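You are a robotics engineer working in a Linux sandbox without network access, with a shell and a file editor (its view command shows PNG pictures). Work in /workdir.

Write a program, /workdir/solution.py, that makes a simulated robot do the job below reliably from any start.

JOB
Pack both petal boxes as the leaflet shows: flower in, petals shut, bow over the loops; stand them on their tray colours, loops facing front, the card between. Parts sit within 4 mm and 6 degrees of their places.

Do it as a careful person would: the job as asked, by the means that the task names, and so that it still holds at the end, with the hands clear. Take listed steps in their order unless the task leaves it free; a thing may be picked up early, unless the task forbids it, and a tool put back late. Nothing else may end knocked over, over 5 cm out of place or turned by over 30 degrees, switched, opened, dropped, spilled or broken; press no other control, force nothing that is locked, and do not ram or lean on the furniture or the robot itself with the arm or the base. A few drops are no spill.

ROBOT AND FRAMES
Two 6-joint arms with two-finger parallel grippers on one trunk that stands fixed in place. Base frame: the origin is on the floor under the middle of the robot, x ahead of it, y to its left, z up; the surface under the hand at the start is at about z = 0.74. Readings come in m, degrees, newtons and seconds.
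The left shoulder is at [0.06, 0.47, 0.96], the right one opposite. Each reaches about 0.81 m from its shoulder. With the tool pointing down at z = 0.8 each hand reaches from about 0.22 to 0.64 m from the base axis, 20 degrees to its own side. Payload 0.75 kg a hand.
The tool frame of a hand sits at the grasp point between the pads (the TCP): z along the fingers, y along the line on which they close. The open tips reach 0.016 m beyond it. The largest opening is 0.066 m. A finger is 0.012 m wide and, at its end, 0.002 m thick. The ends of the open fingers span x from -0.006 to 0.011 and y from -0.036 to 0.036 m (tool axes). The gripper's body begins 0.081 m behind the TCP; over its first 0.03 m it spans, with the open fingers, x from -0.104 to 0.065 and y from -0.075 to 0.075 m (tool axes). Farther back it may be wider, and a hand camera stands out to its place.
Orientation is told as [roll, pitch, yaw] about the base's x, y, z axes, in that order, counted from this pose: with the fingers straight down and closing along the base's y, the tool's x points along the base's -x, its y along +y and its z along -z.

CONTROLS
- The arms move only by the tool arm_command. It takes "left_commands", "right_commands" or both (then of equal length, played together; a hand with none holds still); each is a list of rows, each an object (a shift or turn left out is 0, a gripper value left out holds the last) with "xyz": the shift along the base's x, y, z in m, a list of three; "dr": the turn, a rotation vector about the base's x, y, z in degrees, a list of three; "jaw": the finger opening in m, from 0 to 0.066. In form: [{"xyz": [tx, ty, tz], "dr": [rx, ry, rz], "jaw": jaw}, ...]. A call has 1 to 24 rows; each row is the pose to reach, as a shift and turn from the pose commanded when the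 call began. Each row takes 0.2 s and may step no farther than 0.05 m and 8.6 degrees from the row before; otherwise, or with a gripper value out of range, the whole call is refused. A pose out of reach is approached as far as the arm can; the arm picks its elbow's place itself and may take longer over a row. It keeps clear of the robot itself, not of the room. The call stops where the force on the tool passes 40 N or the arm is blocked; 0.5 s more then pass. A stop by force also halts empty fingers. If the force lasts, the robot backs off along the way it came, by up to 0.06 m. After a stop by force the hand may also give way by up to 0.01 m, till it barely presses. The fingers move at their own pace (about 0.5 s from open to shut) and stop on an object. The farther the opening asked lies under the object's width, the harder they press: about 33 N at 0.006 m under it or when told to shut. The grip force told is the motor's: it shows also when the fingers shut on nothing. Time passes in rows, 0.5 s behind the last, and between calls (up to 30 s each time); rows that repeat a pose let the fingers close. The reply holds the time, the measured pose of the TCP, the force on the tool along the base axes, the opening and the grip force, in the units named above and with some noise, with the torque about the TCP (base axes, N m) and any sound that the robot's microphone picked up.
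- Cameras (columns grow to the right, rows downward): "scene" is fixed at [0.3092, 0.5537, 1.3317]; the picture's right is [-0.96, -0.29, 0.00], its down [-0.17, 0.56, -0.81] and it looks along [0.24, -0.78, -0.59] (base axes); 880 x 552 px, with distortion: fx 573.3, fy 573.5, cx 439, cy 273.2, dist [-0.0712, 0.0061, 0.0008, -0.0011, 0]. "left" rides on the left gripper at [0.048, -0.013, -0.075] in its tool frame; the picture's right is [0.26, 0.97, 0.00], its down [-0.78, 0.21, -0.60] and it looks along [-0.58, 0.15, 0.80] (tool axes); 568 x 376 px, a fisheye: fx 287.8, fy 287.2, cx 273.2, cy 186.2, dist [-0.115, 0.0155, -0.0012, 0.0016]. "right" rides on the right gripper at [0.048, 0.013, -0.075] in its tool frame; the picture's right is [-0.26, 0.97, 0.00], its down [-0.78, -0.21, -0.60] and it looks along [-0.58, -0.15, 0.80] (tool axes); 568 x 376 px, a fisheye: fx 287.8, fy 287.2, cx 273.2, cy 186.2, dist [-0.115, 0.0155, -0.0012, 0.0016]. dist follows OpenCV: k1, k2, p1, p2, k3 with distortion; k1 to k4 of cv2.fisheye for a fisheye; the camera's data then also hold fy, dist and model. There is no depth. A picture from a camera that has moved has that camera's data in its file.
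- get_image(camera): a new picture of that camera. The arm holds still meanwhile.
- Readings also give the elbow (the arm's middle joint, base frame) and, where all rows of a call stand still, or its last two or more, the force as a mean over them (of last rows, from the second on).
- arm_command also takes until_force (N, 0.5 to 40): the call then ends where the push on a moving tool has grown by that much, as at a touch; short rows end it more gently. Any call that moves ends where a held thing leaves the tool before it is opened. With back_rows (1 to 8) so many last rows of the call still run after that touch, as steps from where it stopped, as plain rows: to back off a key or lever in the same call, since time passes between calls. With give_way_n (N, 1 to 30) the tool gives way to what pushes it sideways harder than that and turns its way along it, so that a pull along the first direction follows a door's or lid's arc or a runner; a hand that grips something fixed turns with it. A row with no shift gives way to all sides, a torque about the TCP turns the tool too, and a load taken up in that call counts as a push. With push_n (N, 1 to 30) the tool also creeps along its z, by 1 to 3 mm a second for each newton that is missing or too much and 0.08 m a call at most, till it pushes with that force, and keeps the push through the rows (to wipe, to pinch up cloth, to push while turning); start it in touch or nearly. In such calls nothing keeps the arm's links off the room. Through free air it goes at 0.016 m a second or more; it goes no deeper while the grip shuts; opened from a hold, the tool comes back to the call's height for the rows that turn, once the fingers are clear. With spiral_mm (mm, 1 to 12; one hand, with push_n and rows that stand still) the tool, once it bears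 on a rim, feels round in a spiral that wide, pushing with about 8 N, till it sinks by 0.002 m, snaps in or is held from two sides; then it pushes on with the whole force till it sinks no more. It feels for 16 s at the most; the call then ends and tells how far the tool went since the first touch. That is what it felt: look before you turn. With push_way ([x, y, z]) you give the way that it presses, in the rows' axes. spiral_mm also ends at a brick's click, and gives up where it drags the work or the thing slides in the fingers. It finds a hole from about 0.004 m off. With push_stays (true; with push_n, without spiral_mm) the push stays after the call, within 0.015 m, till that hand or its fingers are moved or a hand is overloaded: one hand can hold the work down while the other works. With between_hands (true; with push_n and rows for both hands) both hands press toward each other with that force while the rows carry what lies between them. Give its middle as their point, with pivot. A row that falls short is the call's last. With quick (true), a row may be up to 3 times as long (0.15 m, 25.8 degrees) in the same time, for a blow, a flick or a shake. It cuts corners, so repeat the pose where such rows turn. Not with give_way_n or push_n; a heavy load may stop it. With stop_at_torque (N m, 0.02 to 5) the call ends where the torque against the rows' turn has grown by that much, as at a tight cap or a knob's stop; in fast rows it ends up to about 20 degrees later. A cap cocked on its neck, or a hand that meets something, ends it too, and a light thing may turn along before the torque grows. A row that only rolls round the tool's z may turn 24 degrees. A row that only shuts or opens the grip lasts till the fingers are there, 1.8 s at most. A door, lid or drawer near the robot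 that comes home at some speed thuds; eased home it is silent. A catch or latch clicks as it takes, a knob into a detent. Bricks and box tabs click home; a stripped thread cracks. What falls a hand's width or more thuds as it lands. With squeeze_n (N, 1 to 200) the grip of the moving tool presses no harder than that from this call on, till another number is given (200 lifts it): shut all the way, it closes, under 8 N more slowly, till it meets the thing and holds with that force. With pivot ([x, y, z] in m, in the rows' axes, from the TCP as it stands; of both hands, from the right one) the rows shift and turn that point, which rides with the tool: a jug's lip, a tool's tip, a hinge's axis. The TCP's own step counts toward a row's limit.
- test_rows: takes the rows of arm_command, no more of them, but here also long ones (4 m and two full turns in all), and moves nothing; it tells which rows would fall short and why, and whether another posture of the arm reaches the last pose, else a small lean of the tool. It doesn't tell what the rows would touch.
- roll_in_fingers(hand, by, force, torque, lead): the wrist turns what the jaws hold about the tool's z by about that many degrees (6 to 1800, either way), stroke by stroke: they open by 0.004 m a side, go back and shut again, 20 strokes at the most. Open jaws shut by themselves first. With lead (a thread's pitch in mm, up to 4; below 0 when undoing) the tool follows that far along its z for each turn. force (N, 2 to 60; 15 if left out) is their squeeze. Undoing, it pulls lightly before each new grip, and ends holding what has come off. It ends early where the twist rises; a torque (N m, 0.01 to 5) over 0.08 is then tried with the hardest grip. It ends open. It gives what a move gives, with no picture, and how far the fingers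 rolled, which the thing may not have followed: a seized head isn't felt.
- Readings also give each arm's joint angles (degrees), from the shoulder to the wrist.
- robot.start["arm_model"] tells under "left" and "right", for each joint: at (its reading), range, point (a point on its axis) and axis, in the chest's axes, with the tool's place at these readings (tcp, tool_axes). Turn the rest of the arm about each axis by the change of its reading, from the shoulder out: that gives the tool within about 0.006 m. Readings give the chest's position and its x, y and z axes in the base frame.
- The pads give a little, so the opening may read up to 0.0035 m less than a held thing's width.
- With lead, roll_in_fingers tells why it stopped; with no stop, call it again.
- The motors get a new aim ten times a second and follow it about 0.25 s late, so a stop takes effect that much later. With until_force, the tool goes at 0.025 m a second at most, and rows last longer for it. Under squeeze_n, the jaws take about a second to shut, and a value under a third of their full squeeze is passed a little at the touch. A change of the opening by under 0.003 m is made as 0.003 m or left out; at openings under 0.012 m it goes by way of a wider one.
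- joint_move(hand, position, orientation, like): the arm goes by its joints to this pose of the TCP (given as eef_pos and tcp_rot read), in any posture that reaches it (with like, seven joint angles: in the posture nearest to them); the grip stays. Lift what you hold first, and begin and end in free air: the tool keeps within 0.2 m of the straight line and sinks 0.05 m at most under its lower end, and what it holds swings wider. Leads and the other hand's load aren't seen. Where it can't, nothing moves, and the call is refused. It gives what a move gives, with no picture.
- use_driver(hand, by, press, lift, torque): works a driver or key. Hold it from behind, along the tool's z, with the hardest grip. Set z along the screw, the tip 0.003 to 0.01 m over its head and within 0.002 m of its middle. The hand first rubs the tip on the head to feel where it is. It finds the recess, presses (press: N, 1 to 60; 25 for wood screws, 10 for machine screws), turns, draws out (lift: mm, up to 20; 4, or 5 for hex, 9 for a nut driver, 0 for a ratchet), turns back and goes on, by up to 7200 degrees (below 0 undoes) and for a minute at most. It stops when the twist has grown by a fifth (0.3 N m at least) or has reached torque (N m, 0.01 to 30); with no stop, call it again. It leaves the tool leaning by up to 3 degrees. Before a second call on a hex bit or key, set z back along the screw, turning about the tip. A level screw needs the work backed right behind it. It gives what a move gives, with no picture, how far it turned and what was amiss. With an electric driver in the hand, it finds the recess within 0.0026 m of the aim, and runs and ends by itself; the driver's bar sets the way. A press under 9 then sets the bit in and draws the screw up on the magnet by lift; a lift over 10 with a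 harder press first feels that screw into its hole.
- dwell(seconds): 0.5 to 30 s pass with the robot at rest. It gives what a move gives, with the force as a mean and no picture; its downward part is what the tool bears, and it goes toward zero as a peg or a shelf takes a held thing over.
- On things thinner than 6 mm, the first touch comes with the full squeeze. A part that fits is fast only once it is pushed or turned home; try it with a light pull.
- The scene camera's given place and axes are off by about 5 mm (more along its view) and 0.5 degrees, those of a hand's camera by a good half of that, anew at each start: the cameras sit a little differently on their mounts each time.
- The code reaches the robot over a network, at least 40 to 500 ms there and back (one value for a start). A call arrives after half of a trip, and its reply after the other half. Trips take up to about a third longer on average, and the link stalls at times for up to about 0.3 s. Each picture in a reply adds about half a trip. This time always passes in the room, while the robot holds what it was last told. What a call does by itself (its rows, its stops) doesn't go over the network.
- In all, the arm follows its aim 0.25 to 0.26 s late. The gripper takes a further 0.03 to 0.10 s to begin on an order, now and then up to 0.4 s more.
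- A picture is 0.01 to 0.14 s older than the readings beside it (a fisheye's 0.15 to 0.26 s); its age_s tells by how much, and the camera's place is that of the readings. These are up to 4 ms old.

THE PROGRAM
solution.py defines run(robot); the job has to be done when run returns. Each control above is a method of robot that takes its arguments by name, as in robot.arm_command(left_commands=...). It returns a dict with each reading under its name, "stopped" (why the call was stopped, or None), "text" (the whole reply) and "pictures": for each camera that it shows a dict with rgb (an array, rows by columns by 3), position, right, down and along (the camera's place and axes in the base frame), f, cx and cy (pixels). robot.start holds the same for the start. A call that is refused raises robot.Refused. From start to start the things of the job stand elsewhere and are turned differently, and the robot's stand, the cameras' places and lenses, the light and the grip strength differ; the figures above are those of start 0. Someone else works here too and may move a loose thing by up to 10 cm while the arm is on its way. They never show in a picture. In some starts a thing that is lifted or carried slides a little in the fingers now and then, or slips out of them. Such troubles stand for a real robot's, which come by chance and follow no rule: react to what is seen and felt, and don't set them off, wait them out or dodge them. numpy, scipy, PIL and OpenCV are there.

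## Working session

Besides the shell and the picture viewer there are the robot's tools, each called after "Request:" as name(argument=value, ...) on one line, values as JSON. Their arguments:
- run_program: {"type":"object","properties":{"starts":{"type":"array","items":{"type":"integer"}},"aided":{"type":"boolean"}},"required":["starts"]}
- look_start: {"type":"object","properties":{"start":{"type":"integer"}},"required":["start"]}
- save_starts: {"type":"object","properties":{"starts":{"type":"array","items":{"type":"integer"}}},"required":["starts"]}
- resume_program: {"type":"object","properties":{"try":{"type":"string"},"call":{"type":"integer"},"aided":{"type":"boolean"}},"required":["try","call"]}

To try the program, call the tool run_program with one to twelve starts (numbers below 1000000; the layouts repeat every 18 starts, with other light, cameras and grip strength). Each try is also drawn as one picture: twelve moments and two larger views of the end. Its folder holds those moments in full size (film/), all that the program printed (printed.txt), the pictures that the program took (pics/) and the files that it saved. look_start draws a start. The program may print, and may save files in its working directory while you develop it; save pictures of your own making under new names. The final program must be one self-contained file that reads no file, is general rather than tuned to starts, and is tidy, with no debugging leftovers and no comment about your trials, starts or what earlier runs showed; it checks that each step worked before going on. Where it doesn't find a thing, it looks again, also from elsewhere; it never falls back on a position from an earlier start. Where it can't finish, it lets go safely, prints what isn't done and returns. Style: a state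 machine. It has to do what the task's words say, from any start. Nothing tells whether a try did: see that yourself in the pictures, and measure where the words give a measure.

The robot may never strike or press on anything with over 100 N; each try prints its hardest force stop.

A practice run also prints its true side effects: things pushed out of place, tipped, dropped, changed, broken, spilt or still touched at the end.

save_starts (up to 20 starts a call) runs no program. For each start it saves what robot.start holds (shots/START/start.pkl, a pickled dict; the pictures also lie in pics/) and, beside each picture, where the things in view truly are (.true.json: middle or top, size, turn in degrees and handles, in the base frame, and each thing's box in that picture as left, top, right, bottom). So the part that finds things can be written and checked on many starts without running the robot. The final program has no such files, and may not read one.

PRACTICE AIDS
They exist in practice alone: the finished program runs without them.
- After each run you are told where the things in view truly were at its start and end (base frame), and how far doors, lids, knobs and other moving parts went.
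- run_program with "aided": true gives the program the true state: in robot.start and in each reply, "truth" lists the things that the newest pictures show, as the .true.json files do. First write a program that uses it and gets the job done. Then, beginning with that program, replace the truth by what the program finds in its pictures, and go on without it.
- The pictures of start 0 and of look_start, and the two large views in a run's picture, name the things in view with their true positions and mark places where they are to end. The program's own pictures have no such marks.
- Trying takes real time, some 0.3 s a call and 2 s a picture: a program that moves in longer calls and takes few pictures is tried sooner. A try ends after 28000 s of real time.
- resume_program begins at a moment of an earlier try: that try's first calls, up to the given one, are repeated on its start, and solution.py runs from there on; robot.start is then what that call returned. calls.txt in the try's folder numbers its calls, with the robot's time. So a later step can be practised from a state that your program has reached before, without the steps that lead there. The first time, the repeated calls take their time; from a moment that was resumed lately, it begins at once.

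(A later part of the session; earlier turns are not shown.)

```bash
cd /workdir; wc -l src/*.py; cat src/a_core.py
```

```text
   308 src/a_core.py
   733 src/b_vision.py
   371 src/c_moves.py
   686 src/d_job.py
    85 src/e_run.py
  2183 total
from collections import Counter, namedtuple
from enum import Enum

import cv2
import numpy as np
from scipy.interpolate import CubicSpline, PchipInterpolator
from scipy.spatial import cKDTree

# Lengths are in m and angles in degrees unless a name or a comment says otherwise.
TABLE = 0.74
UP = np.array([0.0, 0.0, 1.0])
SIDE = {"left": -1, "right": 1}
OTHER = {"left": "right", "right": "left"}
OPEN = 0.066


class Trouble(Exception):
    """A step did not come out as it should."""


# ---------------------------------------------------------------- geometry

def turn(vector):
    return cv2.Rodrigues(np.radians(np.asarray(vector, float)))[0]


def turn_of(R):
    sine = np.array([R[2, 1] - R[1, 2], R[0, 2] - R[2, 0], R[1, 0] - R[0, 1]]) / 2
    size, cosine = np.linalg.norm(sine), (np.trace(R) - 1) / 2
    if size < 1e-7:
        return np.degrees(cv2.Rodrigues(R)[0].ravel())
    return sine / size * np.degrees(np.arctan2(size, cosine))


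def Rz(angle):
    c, s = np.cos(np.radians(angle)), np.sin(np.radians(angle))
    return np.array([[c, -s, 0], [s, c, 0], [0, 0, 1]])


def Ry(angle):
    c, s = np.cos(np.radians(angle)), np.sin(np.radians(angle))
    return np.array([[c, 0, s], [0, 1, 0], [-s, 0, c]])


def wrap(angle, period=360):
    return (angle + period / 2) % period - period / 2


def heading(vector):
    return np.degrees(np.arctan2(vector[1], vector[0]))


def squared(M):
    u, _, v = np.linalg.svd(M)
    return u @ v


DOWN = np.diag([-1.0, 1.0, -1.0])


def from_rpy(rpy):
    return Rz(rpy[2]) @ Ry(rpy[1]) @ turn([rpy[0], 0, 0]) @ DOWN


def to_rpy(R):
    M = R @ DOWN
    return np.degrees([np.arctan2(M[2, 1], M[2, 2]), -np.arcsin(np.clip(M[2, 0], -1, 1)),
                       np.arctan2(M[1, 0], M[0, 0])])


def pointing(toward, tilt, roll=0.0):
    """Tool axes with the fingers leaning by tilt toward a heading; at roll 0 the camera is underneath."""
    return Rz(toward) @ Ry(-tilt) @ Rz(roll) @ DOWN


# ---------------------------------------------------------------- the arms

UPPER_ARM, ELBOW_BEND, FOREARM, HAND = 0.3059, 11.31, 0.3, 0.2
JOINT_LOW = np.array([-170, -100, 22, -170, -102, -172])
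JOINT_HIGH = np.array([170, 68, 172, 170, 122, 172])
TIP = np.array([0.0037, 0.0, 0.016])    # middle of the fingers' ends, tool frame


def shoulder(hand):
    return np.array([0.06, -0.47 * SIDE[hand], 0.96])


def links(hand, q):
    """Elbow, wrist and the tool's axes."""
    s = SIDE[hand]
    base = Rz(s * q[0])
    fore = base @ Ry(q[1] + q[2])
    elbow = shoulder(hand) + UPPER_ARM * (base @ Ry(q[1] + ELBOW_BEND))[:, 2]
    return elbow, elbow + FOREARM * fore[:, 2], fore @ Rz(s * q[3]) @ Ry(q[4]) @ Rz(s * q[5])


def forward(hand, q):
    _, wrist, R = links(hand, q)
    return wrist + HAND * R[:, 2], R


def postures(hand, p, R):
    """The joint angles, for both ways of the wrist, that put the tool at this pose."""
    s = SIDE[hand]
    w = p - HAND * R[:, 2] - shoulder(hand)
    d = np.linalg.norm(w)
    if not 0.05 < d < UPPER_ARM + FOREARM:
        return []
    bend = np.degrees(np.arccos((d * d - UPPER_ARM ** 2 - FOREARM ** 2) / (2 * UPPER_ARM * FOREARM)))
    lean = np.degrees(np.arccos(w[2] / d) - np.arccos((d * d + UPPER_ARM ** 2 - FOREARM ** 2) / (2 * UPPER_ARM * d)))
    M = (Rz(heading(w)) @ Ry(lean + bend)).T @ R
    a, b, c = heading(M[:, 2]), np.degrees(np.arccos(np.clip(M[2, 2], -1, 1))), heading([-M[2, 0], M[2, 1]])
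    arm = [s * heading(w), lean - ELBOW_BEND, bend + ELBOW_BEND]
    return [np.array(arm + [s * a, b, s * c]), np.array(arm + [wrap(s * a + 180), -b, wrap(s * c + 180)])]


def nearest_posture(hand, p, R, near):
    found = [near + wrap(q - near) for q in postures(hand, p, R)]
    return min(found, key=lambda q: np.abs(q - near).sum()) if found else None


def within_limits(q):
    return q is not None and bool(np.all(q > JOINT_LOW) and np.all(q < JOINT_HIGH))


def between(start, end, step, angle_step):
    """Poses along a straight line, without the first."""
    spin = turn_of(end[1] @ start[1].T)
    n = max(1, int(np.ceil(max(np.linalg.norm(end[0] - start[0]) / step, np.linalg.norm(spin) / angle_step))))
    return [(start[0] + (end[0] - start[0]) * i / n, turn(spin * i / n) @ start[1]) for i in range(1, n + 1)]


class Arm:
    """One arm, with a model of its joints' sag and friction that learns from every free move."""

    def __init__(self, hand, reading):
        self.hand = hand
        self.offset = np.zeros(6)          # true joint angles less the readings
        self.learnt = np.zeros((2, 6))     # extra lag of each joint, going down and going up
        self.read(reading)
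        self.command = self.read_pose

    def read(self, reading):
        hand = self.hand
        self.read_pose = np.array(reading[hand + "_eef_pos"]), from_rpy(reading[hand + "_tcp_rot"])
        told = np.delete(reading[hand + "_joint angles"], 2)
        q = nearest_posture(hand, *self.read_pose, told)
        self.q = q if q is not None and np.abs(q - told).max() < 0.5 else told
        self.width = reading[hand + "_gripper_width"]
        self.force = np.array(reading[hand + "_wrist_force"])

    @property
    def pose(self):
        return forward(self.hand, self.q + self.offset)

    def lag(self, q, way):
        """How far each joint stays from its command while it moves in this way (-1 to 1)."""
        s = SIDE[self.hand]
        elbow, wrist, R = links(self.hand, q)
        out, fore = Rz(s * q[0])[:, 0], (wrist - elbow) / FOREARM
        at_elbow = out @ (0.39 * fore + 0.09 * R[:, 2])
        at_shoulder = at_elbow + 2 * out @ (elbow - shoulder(self.hand))
        weight = np.cross(R[:, 2], -UP)
        pitch_axis = R @ Rz(-s * q[5])[:, 1]
        sag = np.array([0, 1.48 * at_shoulder, 1.27 * at_elbow, 0.65 * s * fore @ weight, 0.3 * pitch_axis @ weight, 0])
        friction = np.array([0.16, 0.17 + 0.87 * abs(at_shoulder), 0.48, 0.17, 0.2, 0.18])
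        idle = np.array([0, -0.18, 0, 0, 0, 0]) * (1 - way * way)
        return sag + idle - friction * way + self.learnt[0] * (1 - way) / 2 + self.learnt[1] * (1 + way) / 2

    def joint_path(self, poses, q=None):
        """True joint angles along the poses, or None where the arm cannot follow them."""
        q = self.q + self.offset if q is None else q
        path = []
        for p, R in poses:
            nxt = nearest_posture(self.hand, p, R, q)
            if not within_limits(nxt) or np.abs(nxt - q).max() > 35:
                return None
            path.append(nxt)
            q = nxt
        return path

    def commands(self, path):
        """The poses to command so that the joints run along the path, and the way in which each ends."""
        last, way, out = self.q, np.zeros(6), []
        for true in path:
            q = true - self.offset
            if np.abs(q - last).max() > 1e-6:
                way = np.tanh((q - last) / 0.04)
            out.append(forward(self.hand, q - self.lag(q, way)))
            last = q
        return out, way

    def learn(self, goal, way):
        miss = self.q + self.offset - goal
        if np.abs(miss).max() < 2.5:
            for side, moved in enumerate((way < -0.7, way > 0.7)):
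                self.learnt[side] += 0.35 * np.clip(miss, -0.6, 0.6) * moved


class Arms:
    """Moves both arms by true poses."""

    def __init__(self, robot):
        self.robot = robot
        self.arm = {hand: Arm(hand, robot.start) for hand in SIDE}

    def __getitem__(self, hand):
        return self.arm[hand]

    def take(self, reply):
        for arm in self.arm.values():
            arm.read(reply)
        return reply

    def send(self, rows, **options):
        """Command rows of (position, axes, jaw) for each hand; gives the reason for a stop, or None."""
        count = max(len(r) for r in rows.values())
        for first in range(0, count, 24):
            call, ends = {}, {}
            for hand, poses in rows.items():
                piece = (poses + poses[-1:] * count)[first:min(first + 24, count)]
                p0, R0 = self[hand].command
                call[hand + "_commands"] = [
                    {"xyz": (p - p0).tolist(), "dr": turn_of(R @ R0.T).tolist(), **({} if jaw is None else {"jaw": float(jaw)})}
                    for p, R, jaw in piece]
                ends[hand] = piece[-1][:2]
            reply = self.take(self.robot.arm_command(**call, **options))
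            stop = reply["stopped"] or next((key for key in reply if "out of reach" in key), None)
            for hand in rows:
                self[hand].command = self[hand].read_pose if stop else ends[hand]
            if stop:
                return stop
        return None

    def play(self, plans, free=True, **options):
        """Run rows of (true joint angles, jaw) for each hand; gives the reason for a stop, or None."""
        rows, ways = {}, {}
        for hand, plan in plans.items():
            poses, ways[hand] = self[hand].commands([q for q, _ in plan])
            rows[hand], last = [], self[hand].command
            for pose, (_, jaw) in zip(poses, plan):
                rows[hand] += [(*piece, jaw) for piece in between(last, pose, 0.048, 8.3)]
                last = pose
        stop = self.send(rows, **options)
        if free and not stop:
            for hand, plan in plans.items():
                self[hand].learn(plan[-1][0], ways[hand])
        return stop

    def roll(self, angles):
        """Turn the command of the last joint by these angles for each hand, so that the other joints stay as they are."""
        rows = {}
        for hand in angles:
            p, R = self[hand].command
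            rows[hand] = [(p, R @ Rz(SIDE[hand] * angle), None) for angle in angles[hand]]
        self.send(rows)

    def shift(self, shifts):
        """Shift each hand's command."""
        self.send({hand: [(self[hand].command[0] + shift, self[hand].command[1], None)] for hand, shift in shifts.items()})

    def relax(self):
        """Command both arms to stay just where they are."""
        self.play({hand: [(arm.q + arm.offset, None)] * 2 for hand, arm in self.arm.items()}, free=False)

    def plan(self, hand, waypoints, step=0.03, angle_step=7.5):
        """Rows along straight lines through waypoints (position, axes) or (position, axes, jaw)."""
        poses, jaws, last = [], [], self[hand].pose
        for point in waypoints:
            line = between(last, point[:2], step, angle_step)
            poses += line
            jaws += [point[2] if len(point) > 2 else None] * len(line)
            last = point[:2]
        path = self[hand].joint_path(poses)
        if path is None:
            raise Trouble(f"the {hand} arm cannot follow a path")
        return list(zip(path, jaws))

    def settle(self, goals, within=0.0008, tries=3):
        """Correct small misses of the poses {hand: (position, axes)}."""
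        for _ in range(tries):
            off = {hand: goal for hand, goal in goals.items() if np.linalg.norm(self[hand].pose[0] - goal[0]) > within}
            if not off:
                return
            self.play({hand: self.plan(hand, [goal]) * 2 for hand, goal in off.items()})

    def jaws(self, hands, width, rows=1, **options):
        self.take(self.robot.arm_command(**{hand + "_commands": [{"jaw": float(width)}] * rows for hand in hands}, **options))

    def jaw(self, hand, width, rows=1, **options):
        self.jaws([hand], width, rows, **options)
        return self[hand].width

    def rest(self):
        """A hand's picture is older than the readings, so the arm has to have been still for a while."""
        self.take(self.robot.dwell(seconds=0.5))

    def jump(self, hand, q):
        """Go by the joints to these true angles."""
        arm = self[hand]
        told = q - arm.offset
        p, R = forward(hand, told)
        reply = self.take(self.robot.joint_move(hand=hand, position=p.tolist(), orientation=to_rpy(R).tolist(),
                                                like=np.insert(told, 2, 0.0).tolist()))
        arm.command = arm.read_pose if reply["stopped"] else (p, R)
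        return reply["stopped"]
```

```bash
cd /workdir; cat src/b_vision.py
```

```text
# ---------------------------------------------------------------- pictures

# Colours as (log red/green, log blue/green), counted from those of the table's wood.
HUES = {"wood": (0, 0), "green": (-0.36, 0.17), "pink": (0.01, 0.39), "green felt": (-0.65, 0), "pink felt": (0.5, 0.57),
        "peony": (0, 0.77), "rose": (-0.12, -0.3), "bow": (-1.0, -0.28), "grey": (-0.18, 0.3), "brass": (0.14, -0.36)}
FRINGE = {"bow": ("green felt",)}       # what a colour turns into where it blurs with the wood
IN_FRONT = {"box": ("bow", "rose", "peony"), "tray": ("green", "pink", "grey")}      # colours that may hide a kind of thing
HUE_INDEX = {name: i for i, name in enumerate(HUES)}
HAND_CAMERA = {
    "left": (np.array([0.0481, -0.0127, -0.0748]),
             squared([[0.2561, -0.7755, -0.5771], [0.9667, 0.2056, 0.1527], [0, -0.5969, 0.8023]])),
    "right": (np.array([0.0481, 0.0127, -0.0748]),
              squared([[-0.2561, -0.7755, -0.5771], [0.9667, -0.2056, -0.1527], [0, -0.5969, 0.8023]]))}


def sample(image, uv):
    uv = np.clip(uv, -100, 5000).astype(np.float32)
    return cv2.remap(image, uv[..., 0], uv[..., 1], cv2.INTER_LINEAR, borderMode=cv2.BORDER_CONSTANT, borderValue=0)


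def solid(mask, size=3):
    """A mask without its specks and thin fringes."""
    return cv2.morphologyEx(mask.astype(np.uint8), cv2.MORPH_OPEN, np.ones((size, size), np.uint8)) > 0


class Lens:
    def __init__(self, picture):
        self.fisheye = picture["model"] == "fisheye"
        self.f = np.array([picture["f"], picture["fy"]])
        self.centre = np.array([picture["cx"], picture["cy"]])
        self.dist = picture["dist"]
        height, width = picture["rgb"].shape[:2]
        self.grid = self.rays(np.stack(np.meshgrid(np.arange(width), np.arange(height)), -1)).astype(np.float32)

    def _spread(self, t):
        d, t2 = self.dist, t * t
        return 1 + t2 * (d[0] + t2 * (d[1] + t2 * (d[2] + t2 * d[3])))

    def _warp(self, x, y):
        d, r2 = self.dist, x * x + y * y
        k = 1 + r2 * (d[0] + r2 * (d[1] + r2 * d[4]))
        return np.stack([x * k + 2 * d[2] * x * y + d[3] * (r2 + 2 * x * x),
                         y * k + d[2] * (r2 + 2 * y * y) + 2 * d[3] * x * y], -1)

    def project(self, points, pose):
        X = (points - pose[0]) @ pose[1]
        if self.fisheye:
            r = np.hypot(X[..., 0], X[..., 1]) + 1e-12
            t = np.arctan2(r, X[..., 2])
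            return X[..., :2] * (t * self._spread(t) / r)[..., None] * self.f + self.centre
        flat = np.clip(X[..., :2] / np.maximum(X[..., 2:], 1e-3), -1.5, 1.5)
        return self._warp(flat[..., 0], flat[..., 1]) * self.f + self.centre

    def rays(self, uv):
        seen = (np.asarray(uv, float) - self.centre) / self.f
        if self.fisheye:
            t = bent = np.linalg.norm(seen, axis=-1, keepdims=True) + 1e-12
            for _ in range(12):
                t = bent / self._spread(t)
            return np.concatenate([seen / bent * np.sin(t), np.cos(t)], -1)
        flat = seen
        for _ in range(8):
            flat = flat + seen - self._warp(flat[..., 0], flat[..., 1])
        rays = np.concatenate([flat, np.ones_like(flat[..., :1])], -1)
        return rays / np.linalg.norm(rays, axis=-1, keepdims=True)


def on_level(pose, rays, z=TABLE):
    """Where the rays of a camera meet a level plane."""
    d = rays @ pose[1].T
    return pose[0] + d * ((z - pose[0][2]) / np.minimum(d[..., 2], -1e-3))[..., None]


class View:
    """A picture whose pixels are sorted by colour."""

    def __init__(self, camera, picture, lens, arm=None, wood=None):
        self.camera, self.lens = camera, lens
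        self.q, self.width = (arm.q, arm.width) if arm else (None, None)
        self.told = np.array(picture["position"]), squared(np.transpose([picture[k] for k in ("right", "down", "along")]))
        self.rgb = cv2.GaussianBlur(picture["rgb"].astype(np.float32), (0, 0), 0.7)
        log = np.log(self.rgb + 4)
        colour = np.stack([log[..., 0] - log[..., 1], log[..., 2] - log[..., 1], log[..., 1]], -1)
        X, few = on_level(self.told, lens.grid[::4, ::4]), colour[::4, ::4]
        table = ((X[..., 0] > 0.22) & (X[..., 0] < 0.68) & (np.abs(X[..., 1]) < 0.6) & (few[..., 2] > 4)
                 & (few[..., 0] > 0.08) & (few[..., 1] < -0.24) & (few[..., 1] > -0.55))
        self.wood = np.median(few[table], 0) if table.sum() > 300 or wood is None else wood
        self.hue, self.light = colour[..., :2] - self.wood[:2], colour[..., 2] - self.wood[2]
        glare = (self.rgb > 248).astype(np.float32)     # an overexposed channel gives only a bound
        miss, bias = self.hue[:, :, None] - np.float32(list(HUES.values())), glare[..., 1:2] - glare[..., ::2]
        self.kind = (np.where(miss * bias[:, :, None] > 0, 0.25 * miss, miss) ** 2).sum(-1).argmin(-1)
        self.dark = solid((self.light < -0.62) & self.shows("grey", "pink", "green")
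                          | (self.light < -1.2) & ~self.shows("bow", "peony") | (self.light < -2))
        self.in_hand = False        # whether places are told in the hand's own frame, with z up along the fingers

    def shows(self, *names):
        return np.isin(self.kind, [HUE_INDEX[name] for name in names])

    def hide_fingers(self, pose):
        """The fingers mirror the wood's colour."""
        image = np.zeros(self.dark.shape, np.uint8)
        for side in (-1, 1):
            corners = self.lens.project((FINGER + [0, self.width / 2, 0]) * [1, side, 1], pose)
            cv2.fillConvexPoly(image, cv2.convexHull(np.round(corners).astype(np.int32)), 1)
        self.dark |= (image > 0) & self.shows("wood", "brass")

    def grooves(self):
        return cv2.morphologyEx(self.light.astype(np.float32), cv2.MORPH_BLACKHAT, np.ones((13, 13), np.uint8)) > 0.55

    def mask(self, *names):
        return self.grooves() if names == ("slot",) else self.shows(*names) & ~self.dark

    def refine(self, points, normals):
        """Move edge points to where the colour is halfway between its two sides."""
        colours = sample(self.rgb, points[:, None] + normals[:, None] * np.linspace(-2.5, 2.5, 11)[:, None])
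        change = colours[:, :1] - colours[:, -1:]
        share = np.clip(((colours - colours[:, -1:]) * change).sum(-1) / ((change * change).sum(-1) + 1e-6), 0, 1)
        return points + normals * ((share[:, 1:] + share[:, :-1]).sum(1) / 4 - 2.5)[:, None]

    def normals(self, points, tangents, pose):
        uv = self.lens.project(points, pose)
        along = self.lens.project(points + 0.01 * tangents, pose) - uv
        return uv, along[:, ::-1] * [1, -1] / (np.linalg.norm(along, axis=1, keepdims=True) + 1e-12)

    def draw(self, quads, pose, zoom=1):
        image = np.zeros(np.multiply(self.dark.shape, zoom), np.uint8)
        for quad in np.round((self.lens.project(quads, pose) * zoom + (zoom - 1) / 2) * 8).astype(np.int32):
            cv2.fillConvexPoly(image, quad, 255, 8, 3)
        return image

    def match(self, shape, pose, mask, reach, hidden, lowest):
        """Pair the outline of a shape, above the lowest height, with edges of the mask up to reach pixels away.

        Gives the indices of the shape's points, the edge points, the normals, the number of points in sight
        and the number of points on the outline.
        """
        quads, points, tangents = shape
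        uv, n = self.normals(points, tangents, pose)
        filled = sample(self.draw(quads, pose, 2), (uv[:, None] + n[:, None] * np.array([-2.2, -0.9, 0.9, 2.2])[:, None]) * 2 + 0.5) > 128
        outward, inward = (filled == [1, 1, 0, 0]).all(1), (filled == [0, 0, 1, 1]).all(1)
        n[inward] *= -1
        index = np.nonzero((outward | inward) & (points[:, 2] > lowest))[0]
        if not len(index):
            return index, uv[:0], n[:0], 0, 0
        uv, n, k = uv[index], n[index], np.arange(-reach - 3, reach + 4.0)
        line = uv[:, None] + n[:, None] * k[:, None]
        inside = sample(mask.astype(np.float32), line)
        clear = sample((~hidden).astype(np.float32), line)
        span = len(k) - 6
        clear = np.min([clear[:, i:i + span] for i in range(7)], 0) > 0.7
        step = clear * sum(inside[:, i:i + span] - inside[:, i + 4:i + 4 + span] for i in range(3)) / 3
        best = (step - 0.3 * np.abs(k[3:-3]) / reach).argmax(1)
        good = step[np.arange(len(best)), best] > 0.6
        edge = self.refine(uv + n * k[3:-3][best][:, None], n)
        return index[good], edge[good], n[good], int((good | clear[:, reach]).sum()), len(index)


# ---------------------------------------------------------------- shapes: (quads, edge points, their tangents)

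def strip(a, b, across=0):
    """The surface between two polylines."""
    a, b = np.asarray(a, float), np.asarray(b, float)
    points = [(a[:-1] + a[1:]) / 2, (b[:-1] + b[1:]) / 2] + [a + (b - a) * (i + 0.5) / across for i in range(across)]
    tangents = [a[1:] - a[:-1], b[1:] - b[:-1]] + [b - a] * across
    return np.stack([a[:-1], a[1:], b[1:], b[:-1]], 1), np.vstack(points), np.vstack(tangents)


def joined(shapes):
    return tuple(np.concatenate(part) for part in zip(*shapes))


def placed(shape, p, R):
    return shape[0] @ R.T + p, shape[1] @ R.T + p, shape[2] @ R.T


def outline(corners, per_side):
    corners = np.asarray(corners, float)
    t = np.linspace(0, len(corners), len(corners) * per_side + 1)
    return np.stack([np.interp(t, np.arange(len(corners) + 1), np.append(c, c[0])) for c in corners.T], 1)


def rectangle(half_x, half_y, z, per_side=6):
    return outline([[half_x, half_y, z], [-half_x, half_y, z], [-half_x, -half_y, z], [half_x, -half_y, z]], per_side)


def panel(corners, per_side=10):
    ring = outline(corners, per_side)
    return np.array([corners], float), (ring[1:] + ring[:-1]) / 2, ring[1:] - ring[:-1]


def block(half_x, half_y, low, high, per_side=10):
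    a, b = rectangle(half_x, half_y, low, per_side), rectangle(half_x, half_y, high, per_side)
    uprights = strip(a[::per_side], b[::per_side], per_side // 2)
    return np.vstack([uprights[0], b[None, :-1:per_side]]), *joined([uprights, strip(a, b)])[1:]


CIRCLE = np.array([[np.cos(t), np.sin(t), 0] for t in np.linspace(0, 2 * np.pi, 25)])


def round_shape(*profile):
    """A solid of revolution from (radius, height) in mm."""
    rings = [(CIRCLE * radius + UP * z) / 1000 for radius, z in profile]
    return joined([strip(a, b) for a, b in zip(rings, rings[1:])])


def petal_edge(height, knots, inward, half_width):
    """The edge of a shut petal from its profile in mm; x runs inward from the crease and z up."""
    t = np.linspace(0, 1, 17)
    return np.c_[CubicSpline(knots, inward)(t), PchipInterpolator(knots, half_width)(t), t * height] / 1000


CREASE, FLAT = np.array([0.028, 0, 0.0007]), 72.0      # FLAT: the petals' angle in an unfolded box
SIDE_EDGE = petal_edge(51.8, [0, 0.15, 0.3, 0.45, 0.6, 0.75, 0.88, 0.96, 1], [0, 0, 0.3, 1, 2.6, 5.5, 9.9, 14, 16.7],
                       [26.6, 26.1, 25.7, 24.8, 23.3, 20.1, 15.4, 9.7, 5.5])
LOOP_EDGE = petal_edge(62.9, [0, 0.15, 0.3, 0.45, 0.6, 0.75, 0.88, 1], [0, -0.8, -0.5, 0.8, 4, 10, 18.4, 28.9],
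                       [26.5, 26.5, 26.1, 24.7, 21.5, 16, 9.6, 4])
CARDBOARD = 0.2, 0.55       # what a petal's thickness hides of its angle: across the box from the camera, and on its side
RING = np.array([0.0265, 0, 0.0701])
SIDE_PETAL = strip(SIDE_EDGE, SIDE_EDGE * [1, -1, 1], 5)
LOOP_PETAL = joined([strip(LOOP_EDGE, LOOP_EDGE * [1, -1, 1], 5),
                     strip(RING + CIRCLE[:, ::-1] * 0.0139, RING + CIRCLE[:, ::-1] * 0.0073)])
BOX_FLOOR = (rectangle(0.028, 0.028, 0.0007, 1)[None, :4], np.zeros((0, 3)), np.zeros((0, 3)))


def petal_frame(k, angle):
    """Origin and axes of a petal in its box; petals 0 and 2, on the box's x, carry the loops."""
    return Rz(90 * k) @ CREASE, Rz(90 * k) @ Ry(angle) @ np.diag([-1.0, 1, 1])


def box_shape(angles):
    return joined([placed(SIDE_PETAL if k % 2 else LOOP_PETAL, *petal_frame(k, angles[k])) for k in range(4)] + [BOX_FLOOR])


def bow_shape():
    """The bow's collar runs along its y."""
    parts = [block(0.00825, 0.0205, 0, 0.012, 6)]
    out = (1 - CIRCLE[::2, :1]) / 2
    rise = UP * (0.0065 + 0.0058 * CIRCLE[::2, 1:2] * (0.55 + 0.75 * out))
    near, far = (np.array(a) + out * (np.array(b) - a) + rise
                 for a, b in (([0.009, 0.002, 0], [0.0265, 0.009, 0]), ([0.0055, 0.008, 0], [0.0195, 0.0205, 0])))
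    parts += [strip(near * [i, j, 1], far * [i, j, 1], 3) for i in (-1, 1) for j in (-1, 1)]
    knots = [strip(CIRCLE[::3] * 0.0038 + [x, 0, 0.006], np.tile([x, 0, 0.006], (9, 1))) for x in (-0.008, 0.008)]
    return placed(joined(parts + knots), 0, 1.02 * np.eye(3))      # blur makes it look a little larger


def card_shape(sunk):
    """As much of the card as stands above this height."""
    corners = np.array([[0.035, 0, sunk], [0.035, 0, 0.05], [-0.035, 0, 0.05], [-0.035, 0, sunk], [0.035, 0, sunk]])
    front, back = corners + [0, 0.0005, 0], corners - [0, 0.0005, 0]
    return joined([panel(front[:4], 24), panel(back[:4], 24), strip(front, back)])


def hollow(x, half, floor, rim, eye):
    """As much of the floor of a hollow in the tray as shows from the eye."""
    eye, half = eye - [x, 0, 0], np.array(half)
    seen = eye[:2] + (np.array([-half, half]) - eye[:2]) * (eye[2] - floor) / (eye[2] - rim)
    (x0, y0), (x1, y1) = np.clip(seen, -half, half)
    return panel([[x + a, b, floor] for a, b in ((x0, y0), (x1, y0), (x1, y1), (x0, y1))])


POCKET_AT = {"green": -0.09, "pink": 0.09}      # along the tray's x
POCKET_HALF, POCKET_FLOOR, POCKET_RIM, TRAY_TOP = 0.0297, 0.006, 0.0165, 0.018
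TRAY_HALF = 0.1325, 0.041
TRAY, HOLDER = block(*TRAY_HALF, 0, TRAY_TOP), block(0.05, 0.03, 0, 0.02)
SLOT = panel([[0.036 * i, 0.0015 * j, POCKET_RIM] for i, j in ((1, 1), (-1, 1), (-1, -1), (1, -1))])
BOW = bow_shape()
FLOWERS = {"rose": round_shape((10, 1), (16, 7), (18.6, 15), (17, 23), (10, 29), (0, 30)),
           "peony": round_shape((12.3, 1), (18, 7), (16.4, 13), (9.2, 19), (0, 21.5))}

ROUGH = {"flower": 0.0015}      # by how much a kind of thing differs from its shape


def frame(values):
    """Place and axes of a thing; its values begin with x, y, z, yaw and its lean about the base's x and y."""
    return values[:3], turn([values[4], values[5], 0]) @ Rz(values[3])


def values_of(p, R):
    axis = np.cross(UP, R[:, 2])
    lean = axis / (np.linalg.norm(axis) + 1e-12) * np.degrees(np.arccos(np.clip(R[2, 2], -1, 1)))
    return np.r_[p, heading(turn(-lean) @ R[:, 0]), lean[:2]]


def kind_of(name):
    return "flower" if name in FLOWERS else name.split()[-1]


def sees_slot(tray, eye):
    p, R = frame(tray)
    return np.linalg.norm(eye - p) < 0.26 and abs((eye - p) @ R[:, 1]) < 0.4 * (eye - p)[2]


def looks_of(name, values, eye):
    """The coloured parts of a thing, as {colour: shape}.

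    A box's further values are its petals' angles; the card's is the depth to which it is sunk in a slot.
    """
    kind, (p, R) = kind_of(name), frame(values)
< truncated lines 299-444 >
...e fits the picture at its best shift (0 to 1), and that shift in pixels."""
    image = view.draw(quads, pose)
    x, y, width, height = cv2.boundingRect(image)
    if width * height == 0:
        return 0, np.zeros(2)
    rim, reach = 2 + max(width, height) // 25, 3 + max(width, height) // 3
    inside = np.pad(image[y:y + height, x:x + width] > 0, rim).astype(np.float32)
    around = cv2.dilate(inside, np.ones((2 * rim + 1,) * 2, np.uint8)) - inside
    margin = rim + reach
    window = np.pad(worth, margin)[y:y + height + 2 * margin, x:x + width + 2 * margin]
    _, best, _, at = cv2.minMaxLoc(cv2.matchTemplate(window, inside / inside.sum() - around / around.sum(), cv2.TM_CCORR))
    return best / 2, np.array(at) - reach


def search_tray(view, pose, values):
    ends = [[p for p, area in blobs(view, pose, colour + " felt", TABLE + 0.01)
             if 0.2 < area / max(1, np.count_nonzero(view.draw(rectangle(0.03, 0.03, 0, 1)[None, :4] + p, pose))) < 1.3]
            for colour in POCKET_AT]
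    return [np.r_[(a + b)[:2] / 2, values[2], heading(b - a), values[4:]]
            for a in ends[0] for b in ends[1] if abs(np.linalg.norm(b - a) - 0.18) < 0.025]


def search(view, pose, name, values):
    """Values at which a thing that lies like this, but elsewhere, would fit the picture; the best first."""
    kind = kind_of(name)
    if kind == "tray":
        return search_tray(view, pose, values)
    (colour, shape), = looks_of(name, np.r_[0, 0, values[2], 0, values[4:]], pose[0]).items()
    level = shape[0][..., 2].mean()
    covered = view.dark | view.mask(*IN_FRONT.get(kind, ("green", "pink")))
    worth = np.where(view.mask(colour), 1, np.where(covered, 0, -1)).astype(np.float32)
    found = []
    for p, area in blobs(view, pose, colour, level):
        p = p * [1, 1, 0]
        size = [np.count_nonzero(view.draw(placed(shape, p, Rz(a))[0], pose)) for a in (0, 60, 120)]
        if not 0.12 * min(size) < area < 1.6 * max(size):
            continue
        for yaws in [[values[3]]] if kind == "flower" else [range(0, 90, 6), range(90, 180, 6)]:
            at = p
            for _ in range(2):
                score, shift, yaw = max(((*overlay(view, pose, placed(shape, at, Rz(a))[0], worth), a) for a in yaws),
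                                        key=lambda trial: trial[0])
                at = on_level(pose, view.lens.rays(view.lens.project(at + UP * level, pose) + shift), level) * [1, 1, 0]
                yaws = [yaw] if kind == "flower" else range(yaw - 8, yaw + 9, 2)
            if score > 0.42 and on_work_area(at):
                found.append((score, np.r_[at[:2], values[2], values[3] + wrap(yaw - values[3], 180), values[4:]]))
    return [values for _, values in sorted(found, key=lambda item: -item[0])]


# ---------------------------------------------------------------- what is known of the arms and the things

Fit = namedtuple("Fit", "x P fitting in_sight surprise")


class World:
    """A Kalman filter over the cameras' and joints' errors and the things' places, fed with outlines."""

    WOBBLE = [0.0005] * 3 + [0.12] * 3     # what a hand's pose differs by from picture to picture
    BEND = [0.2, 0.25, 0.25, 0.4, 0.4, 0.4]      # what its joints' errors differ by from posture to posture

    def __init__(self):
        self.at, self.x, self.P, self.view = {}, np.zeros(0), np.zeros((0, 0)), None
        self.put("scene", np.zeros(6), [0.005] * 3 + [0.5] * 3)
        for hand in SIDE:
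            self.put(hand, np.zeros(6), [0.8, 0.7, 0.7, 1.8, 1.8, 1.8])
            self.put(hand + " mount", np.zeros(6), [0.003] * 3 + [0.3] * 3)
            self.new_posture(hand)

    def __getitem__(self, name):
        return self.x[self.at[name]].copy()

    def put(self, name, value, spread):
        if name not in self.at:
            self.at[name] = np.arange(len(value)) + len(self.x)
            self.x, self.P = np.pad(self.x, (0, len(value))), np.pad(self.P, (0, len(value)))
        i = self.at[name]
        self.x[i] = value
        self.P[i], self.P[:, i] = 0, 0
        self.P[i, i] = np.square(spread)

    def loosen(self, name, spread):
        i = self.at[name][:len(spread)]
        self.P[i, i] += np.square(spread)

    def spread(self, name):
        return np.sqrt(np.diag(self.P)[self.at[name]])

    def new_posture(self, hand):
        self.put(hand + " bend", np.zeros(6), self.BEND)

    def offset(self, hand, x=None):
        x = self.x if x is None else x
        return x[self.at[hand]] + x[self.at[hand + " bend"]]

    def camera(self, view, x=None):
        if view is not self.view:
            self.put("wobble", np.zeros(6), self.WOBBLE)
            self.view = view
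        x = self.x if x is None else x
        if view.camera == "scene":
            error = x[self.at["scene"]]
            return view.told[0] + error[:3], turn(error[3:]) @ view.told[1]
        at, axes = mounted(view.camera, x[self.at[view.camera + " mount"]])
        if view.in_hand:
            return DOWN @ at, DOWN @ axes
        p, R = forward(view.camera, view.q + self.offset(view.camera, x))
        wobble = x[self.at["wobble"]]
        p, R = p + wobble[:3], turn(wobble[3:]) @ R
        return p + R @ at, R @ axes

    def fit(self, view, name, start, reaches):
        """Fit a thing to a view, beginning at the values start.

        Gives the state and covariance that follow, the share of the outline that fits, the share of it that
        is in sight, and the surprise (a chi-square) at the change.
        """
        self.camera(view)
        hand = view.camera
        lens = np.concatenate([self.at[key] for key in ([hand] if hand == "scene" else
                                                        ["wobble", hand, hand + " bend", hand + " mount"])])
        own = self.at[name]
        index = np.concatenate([lens, own])
        scale = np.sqrt(np.diag(self.P))[index]
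        prior = np.linalg.inv(self.P[np.ix_(index, index)] / np.outer(scale, scale) + 1e-9 * np.eye(len(index)))
        kind = kind_of(name)
        hidden = (view.dark & ~view.grooves() if kind == "tray" else view.dark) | solid(view.mask(*IN_FRONT.get(kind, ())), 4)
        lowest = start[2] + 0.014 if kind == "box" and start[6:].mean() < 40 else -np.inf      # its foot is hidden or in shade
        x = self.x.copy()
        x[own] = start
        pixel = np.linalg.norm(self.camera(view)[0] - start[:3] - UP * 0.02) / view.lens.f[0]
        rough = ROUGH.get(kind, 0) / pixel
        for reach in np.maximum(reaches, int(2.5 * rough)):
            pose = self.camera(view, x)
            shapes = looks_of(name, x[own], pose[0])
            pairs = {colour: view.match(shape, pose, view.mask(colour, *FRINGE.get(colour, ())), reach, hidden, lowest)
                     for colour, shape in shapes.items() if colour != "slot" or sees_slot(x[own], pose[0])}
            shares = {colour: pair[3] / max(pair[4], 1) for colour, pair in pairs.items()}
            pairs = {colour: pair for colour, pair in pairs.items() if shares[colour] >= 0.6 * max(shares.values())}
            edges, normals = (np.vstack([pair[k] for pair in pairs.values()]) for k in (1, 2))

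            def misses(shapes, pose):
                points = np.vstack([shapes[colour][1][pair[0]] for colour, pair in pairs.items()])
                return ((view.lens.project(points, pose) - edges) * normals).sum(1)
            r, J = misses(shapes, pose), np.zeros((len(edges), len(index)))
            for column, i in enumerate(index):
                nudged = x.copy()
                nudged[i] += 1e-3 * scale[column]
                J[:, column] = ((misses(shapes, self.camera(view, nudged)) if column < len(lens) else
                                 misses(looks_of(name, nudged[own], pose[0]), pose)) - r) / 1e-3
            now, step, soft = (x - self.x)[index] / scale, np.zeros(len(index)), max(0.6, reach / 6, rough)
            for _ in range(5):
                w = 1 / (9 * (soft ** 2 + (r + J @ step) ** 2))
                information = (J.T * w) @ J + prior
                step = -np.linalg.solve(information, (J.T * w) @ r + prior @ now)
            x[index] += step * scale
        change = (x - self.x)[index] / scale
        gain = (self.P[:, index] / scale) @ prior
        P = self.P - gain @ (np.linalg.inv(prior) - np.linalg.inv(information)) @ gain.T
        close = np.abs(r) < (max(2.5, 0.0015 / pixel, 2 * rough) if kind in ("flower", "bow", "card") else max(1.5, 0.0007 / pixel))
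        return Fit(self.x + gain @ change, (P + P.T) / 2, close.sum() / max(sum(pair[3] for pair in pairs.values()), 12),
                   max(shares.values()), float(change @ prior @ change))


BOWS = ("first bow", "second bow")
THINGS = ("green box", "pink box", "tray", *BOWS, "rose", "peony", "card")


def lying(name, fallen=False):
    """The values of a thing as it is laid out, and how far they may differ where only a search has placed it.

    A thing that has fallen may lie on or against another.
    """
    kind = kind_of(name)
    more = {"box": [FLAT] * 4, "card": [0.012]}.get(kind, [])
    height, lean, petals = (0.012, 0.2 if kind == "flower" else 8, 6) if fallen else (0.0003, 0.2, 1.5)
    return (np.r_[0, 0, TABLE + 0.008 * (kind == "card"), 0, 0, 0, more],
            np.r_[0.03, 0.03, height, 0.1 if kind == "flower" else 10, lean, lean, [petals if kind == "box" else 0.0003] * len(more)])


class Eyes:
    """Takes pictures and keeps the world's picture of the things and the arms up to date."""

    def __init__(self, robot, arms):
        self.robot, self.arms, self.world = robot, arms, World()
        self.lenses, self.wood = {}, {}
        self.sightings = dict.fromkeys(THINGS, 0)       # 0: the thing's place is not known
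        self.loose = set(THINGS)                        # the things that have not been put in their places
        self.fallen = set()
        self.uncalibrated = set(SIDE)
        for name in THINGS:
            self.world.put(name, *lying(name))

    def view(self, camera, picture=None):
        if picture is None:
            if camera in SIDE:
                self.arms.rest()
            picture = self.robot.get_image(camera=camera)["pictures"][camera]
        if camera not in self.lenses:
            self.lenses[camera] = Lens(picture)
        view = View(camera, picture, self.lenses[camera], self.arms.arm.get(camera), self.wood.get(camera))
        self.wood[camera] = view.wood
        if camera in self.uncalibrated and view.width > OPEN - 0.002:
            self.calibrate(view)
        if camera in SIDE:
            view.hide_fingers(mounted(camera, self.world[camera + " mount"]))
        return view

    def calibrate(self, view):
        mount, support = find_mount(view)
        if support >= 35:
            self.world.put(view.camera + " mount", mount, [0.0005] * 3 + [0.15] * 3)
            self.uncalibrated.discard(view.camera)

    def lose(self, name):
        """Have a thing sought anew."""
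        self.sightings[name] = 0
        if name not in self.loose:
            self.loose.add(name)
            self.fallen.add(name)

    def new_posture(self, hand):
        self.world.new_posture(hand)
        self.arms[hand].offset = self.world.offset(hand)

    def accept(self, name, fit):
        self.world.x, self.world.P = fit.x, fit.P
        self.sightings[name] += 1
        for hand in SIDE:
            self.arms[hand].offset = self.world.offset(hand)
        return True

    def follow(self, view, name, fitting=0.6):
        """Refine the place of a thing that is about where it is thought to be; gives whether it shows there."""
        world = self.world
        world.loosen(name, [0.0004, 0.0004, 0.0001, 3 if kind_of(name) == "bow" else 0.2] + [0, 0] + [0.5] * 4 * (kind_of(name) == "box"))
        fit = world.fit(view, name, world[name], self.reaches(view, name))
        return fit.fitting > fitting and fit.in_sight > 0.25 and fit.surprise < 60 and self.accept(name, fit)

    def reaches(self, view, name):
        """How many pixels away to seek a thing's edges, round by round."""
        first = np.clip(0.011 * view.lens.f[0] / np.linalg.norm(view.told[0] - self.world[name][:3]), 10, 26)
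        return [int(reach) for reach in np.geomspace(first, 3, 4 + int(first > 14))] + [3]

    def attempt(self, view, name, values, spread, reaches):
        """Fit a thing that is taken to be about here, whatever was known of it."""
        world = self.world
        world.camera(view)
        before = world.x.copy(), world.P.copy()
        world.put(name, values, spread)
        fit = world.fit(view, name, values, reaches)
        world.x, world.P = before
        return fit

    def choose(self, view, name, guesses, spread, reaches):
        """Fit a thing from each of several guesses and keep the best; gives whether it shows."""
        best = max((self.attempt(view, name, np.array(guess), np.array(spread), reaches) for guess in guesses),
                   key=lambda fit: (fit.fitting - 0.5) * fit.in_sight)
        return best.fitting > 0.55 and best.in_sight > 0.3 and self.accept(name, best)

    def candidates(self, view, name, values):
        """Where a search puts a thing; it does not stray far, and one bow is not taken for the other."""
        world, known, pose = self.world, self.sightings[name], self.world.camera(view)
        twins = [world[other] for other in BOWS if name in BOWS and other != name and self.sightings[other]]

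        def apart(a, b):
            a, b = a[:3] - pose[0], b[:3] - pose[0]
            return np.linalg.norm(a - b * a[2] / b[2])
        for start in search(view, pose, name, values)[:4]:
            away = apart(start, world[name]) if known else 0.04
            if (away < 0.15 and all(apart(start, twin) > min(away, 0.04) for twin in twins)
                    and (name in self.loose or abs(start[3] - values[3]) < 35)):
                yield start

    def sight(self, view, name):
        """Look for a thing, also away from its known place; gives whether it shows."""
        world, loose = self.world, name in self.loose
        if self.sightings[name] and self.follow(view, name, 0.75 if loose else 0.6):
            return True
        values, spread = lying(name, name in self.fallen)
        values[3] = world[name][3]
        if not loose:
            values, spread = world[name], np.maximum(spread, world.spread(name))
        fits = []
        for start in list(self.candidates(view, name, values)):
            fit = world.fit(view, name, start, (5, 4, 3, 3)) if self.sightings[name] else None
            if fit is None or fit.surprise > 40 or fit.fitting < 0.7:
                fit = self.attempt(view, name, start, spread, (5, 4, 3, 3) if loose and name not in self.fallen else self.reaches(view, name))
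            fits.append(fit)
        fits = [fit for fit in fits if fit.fitting > 0.6 and fit.in_sight > 0.45]
        return bool(fits) and self.accept(name, max(fits, key=lambda fit: fit.fitting))
```

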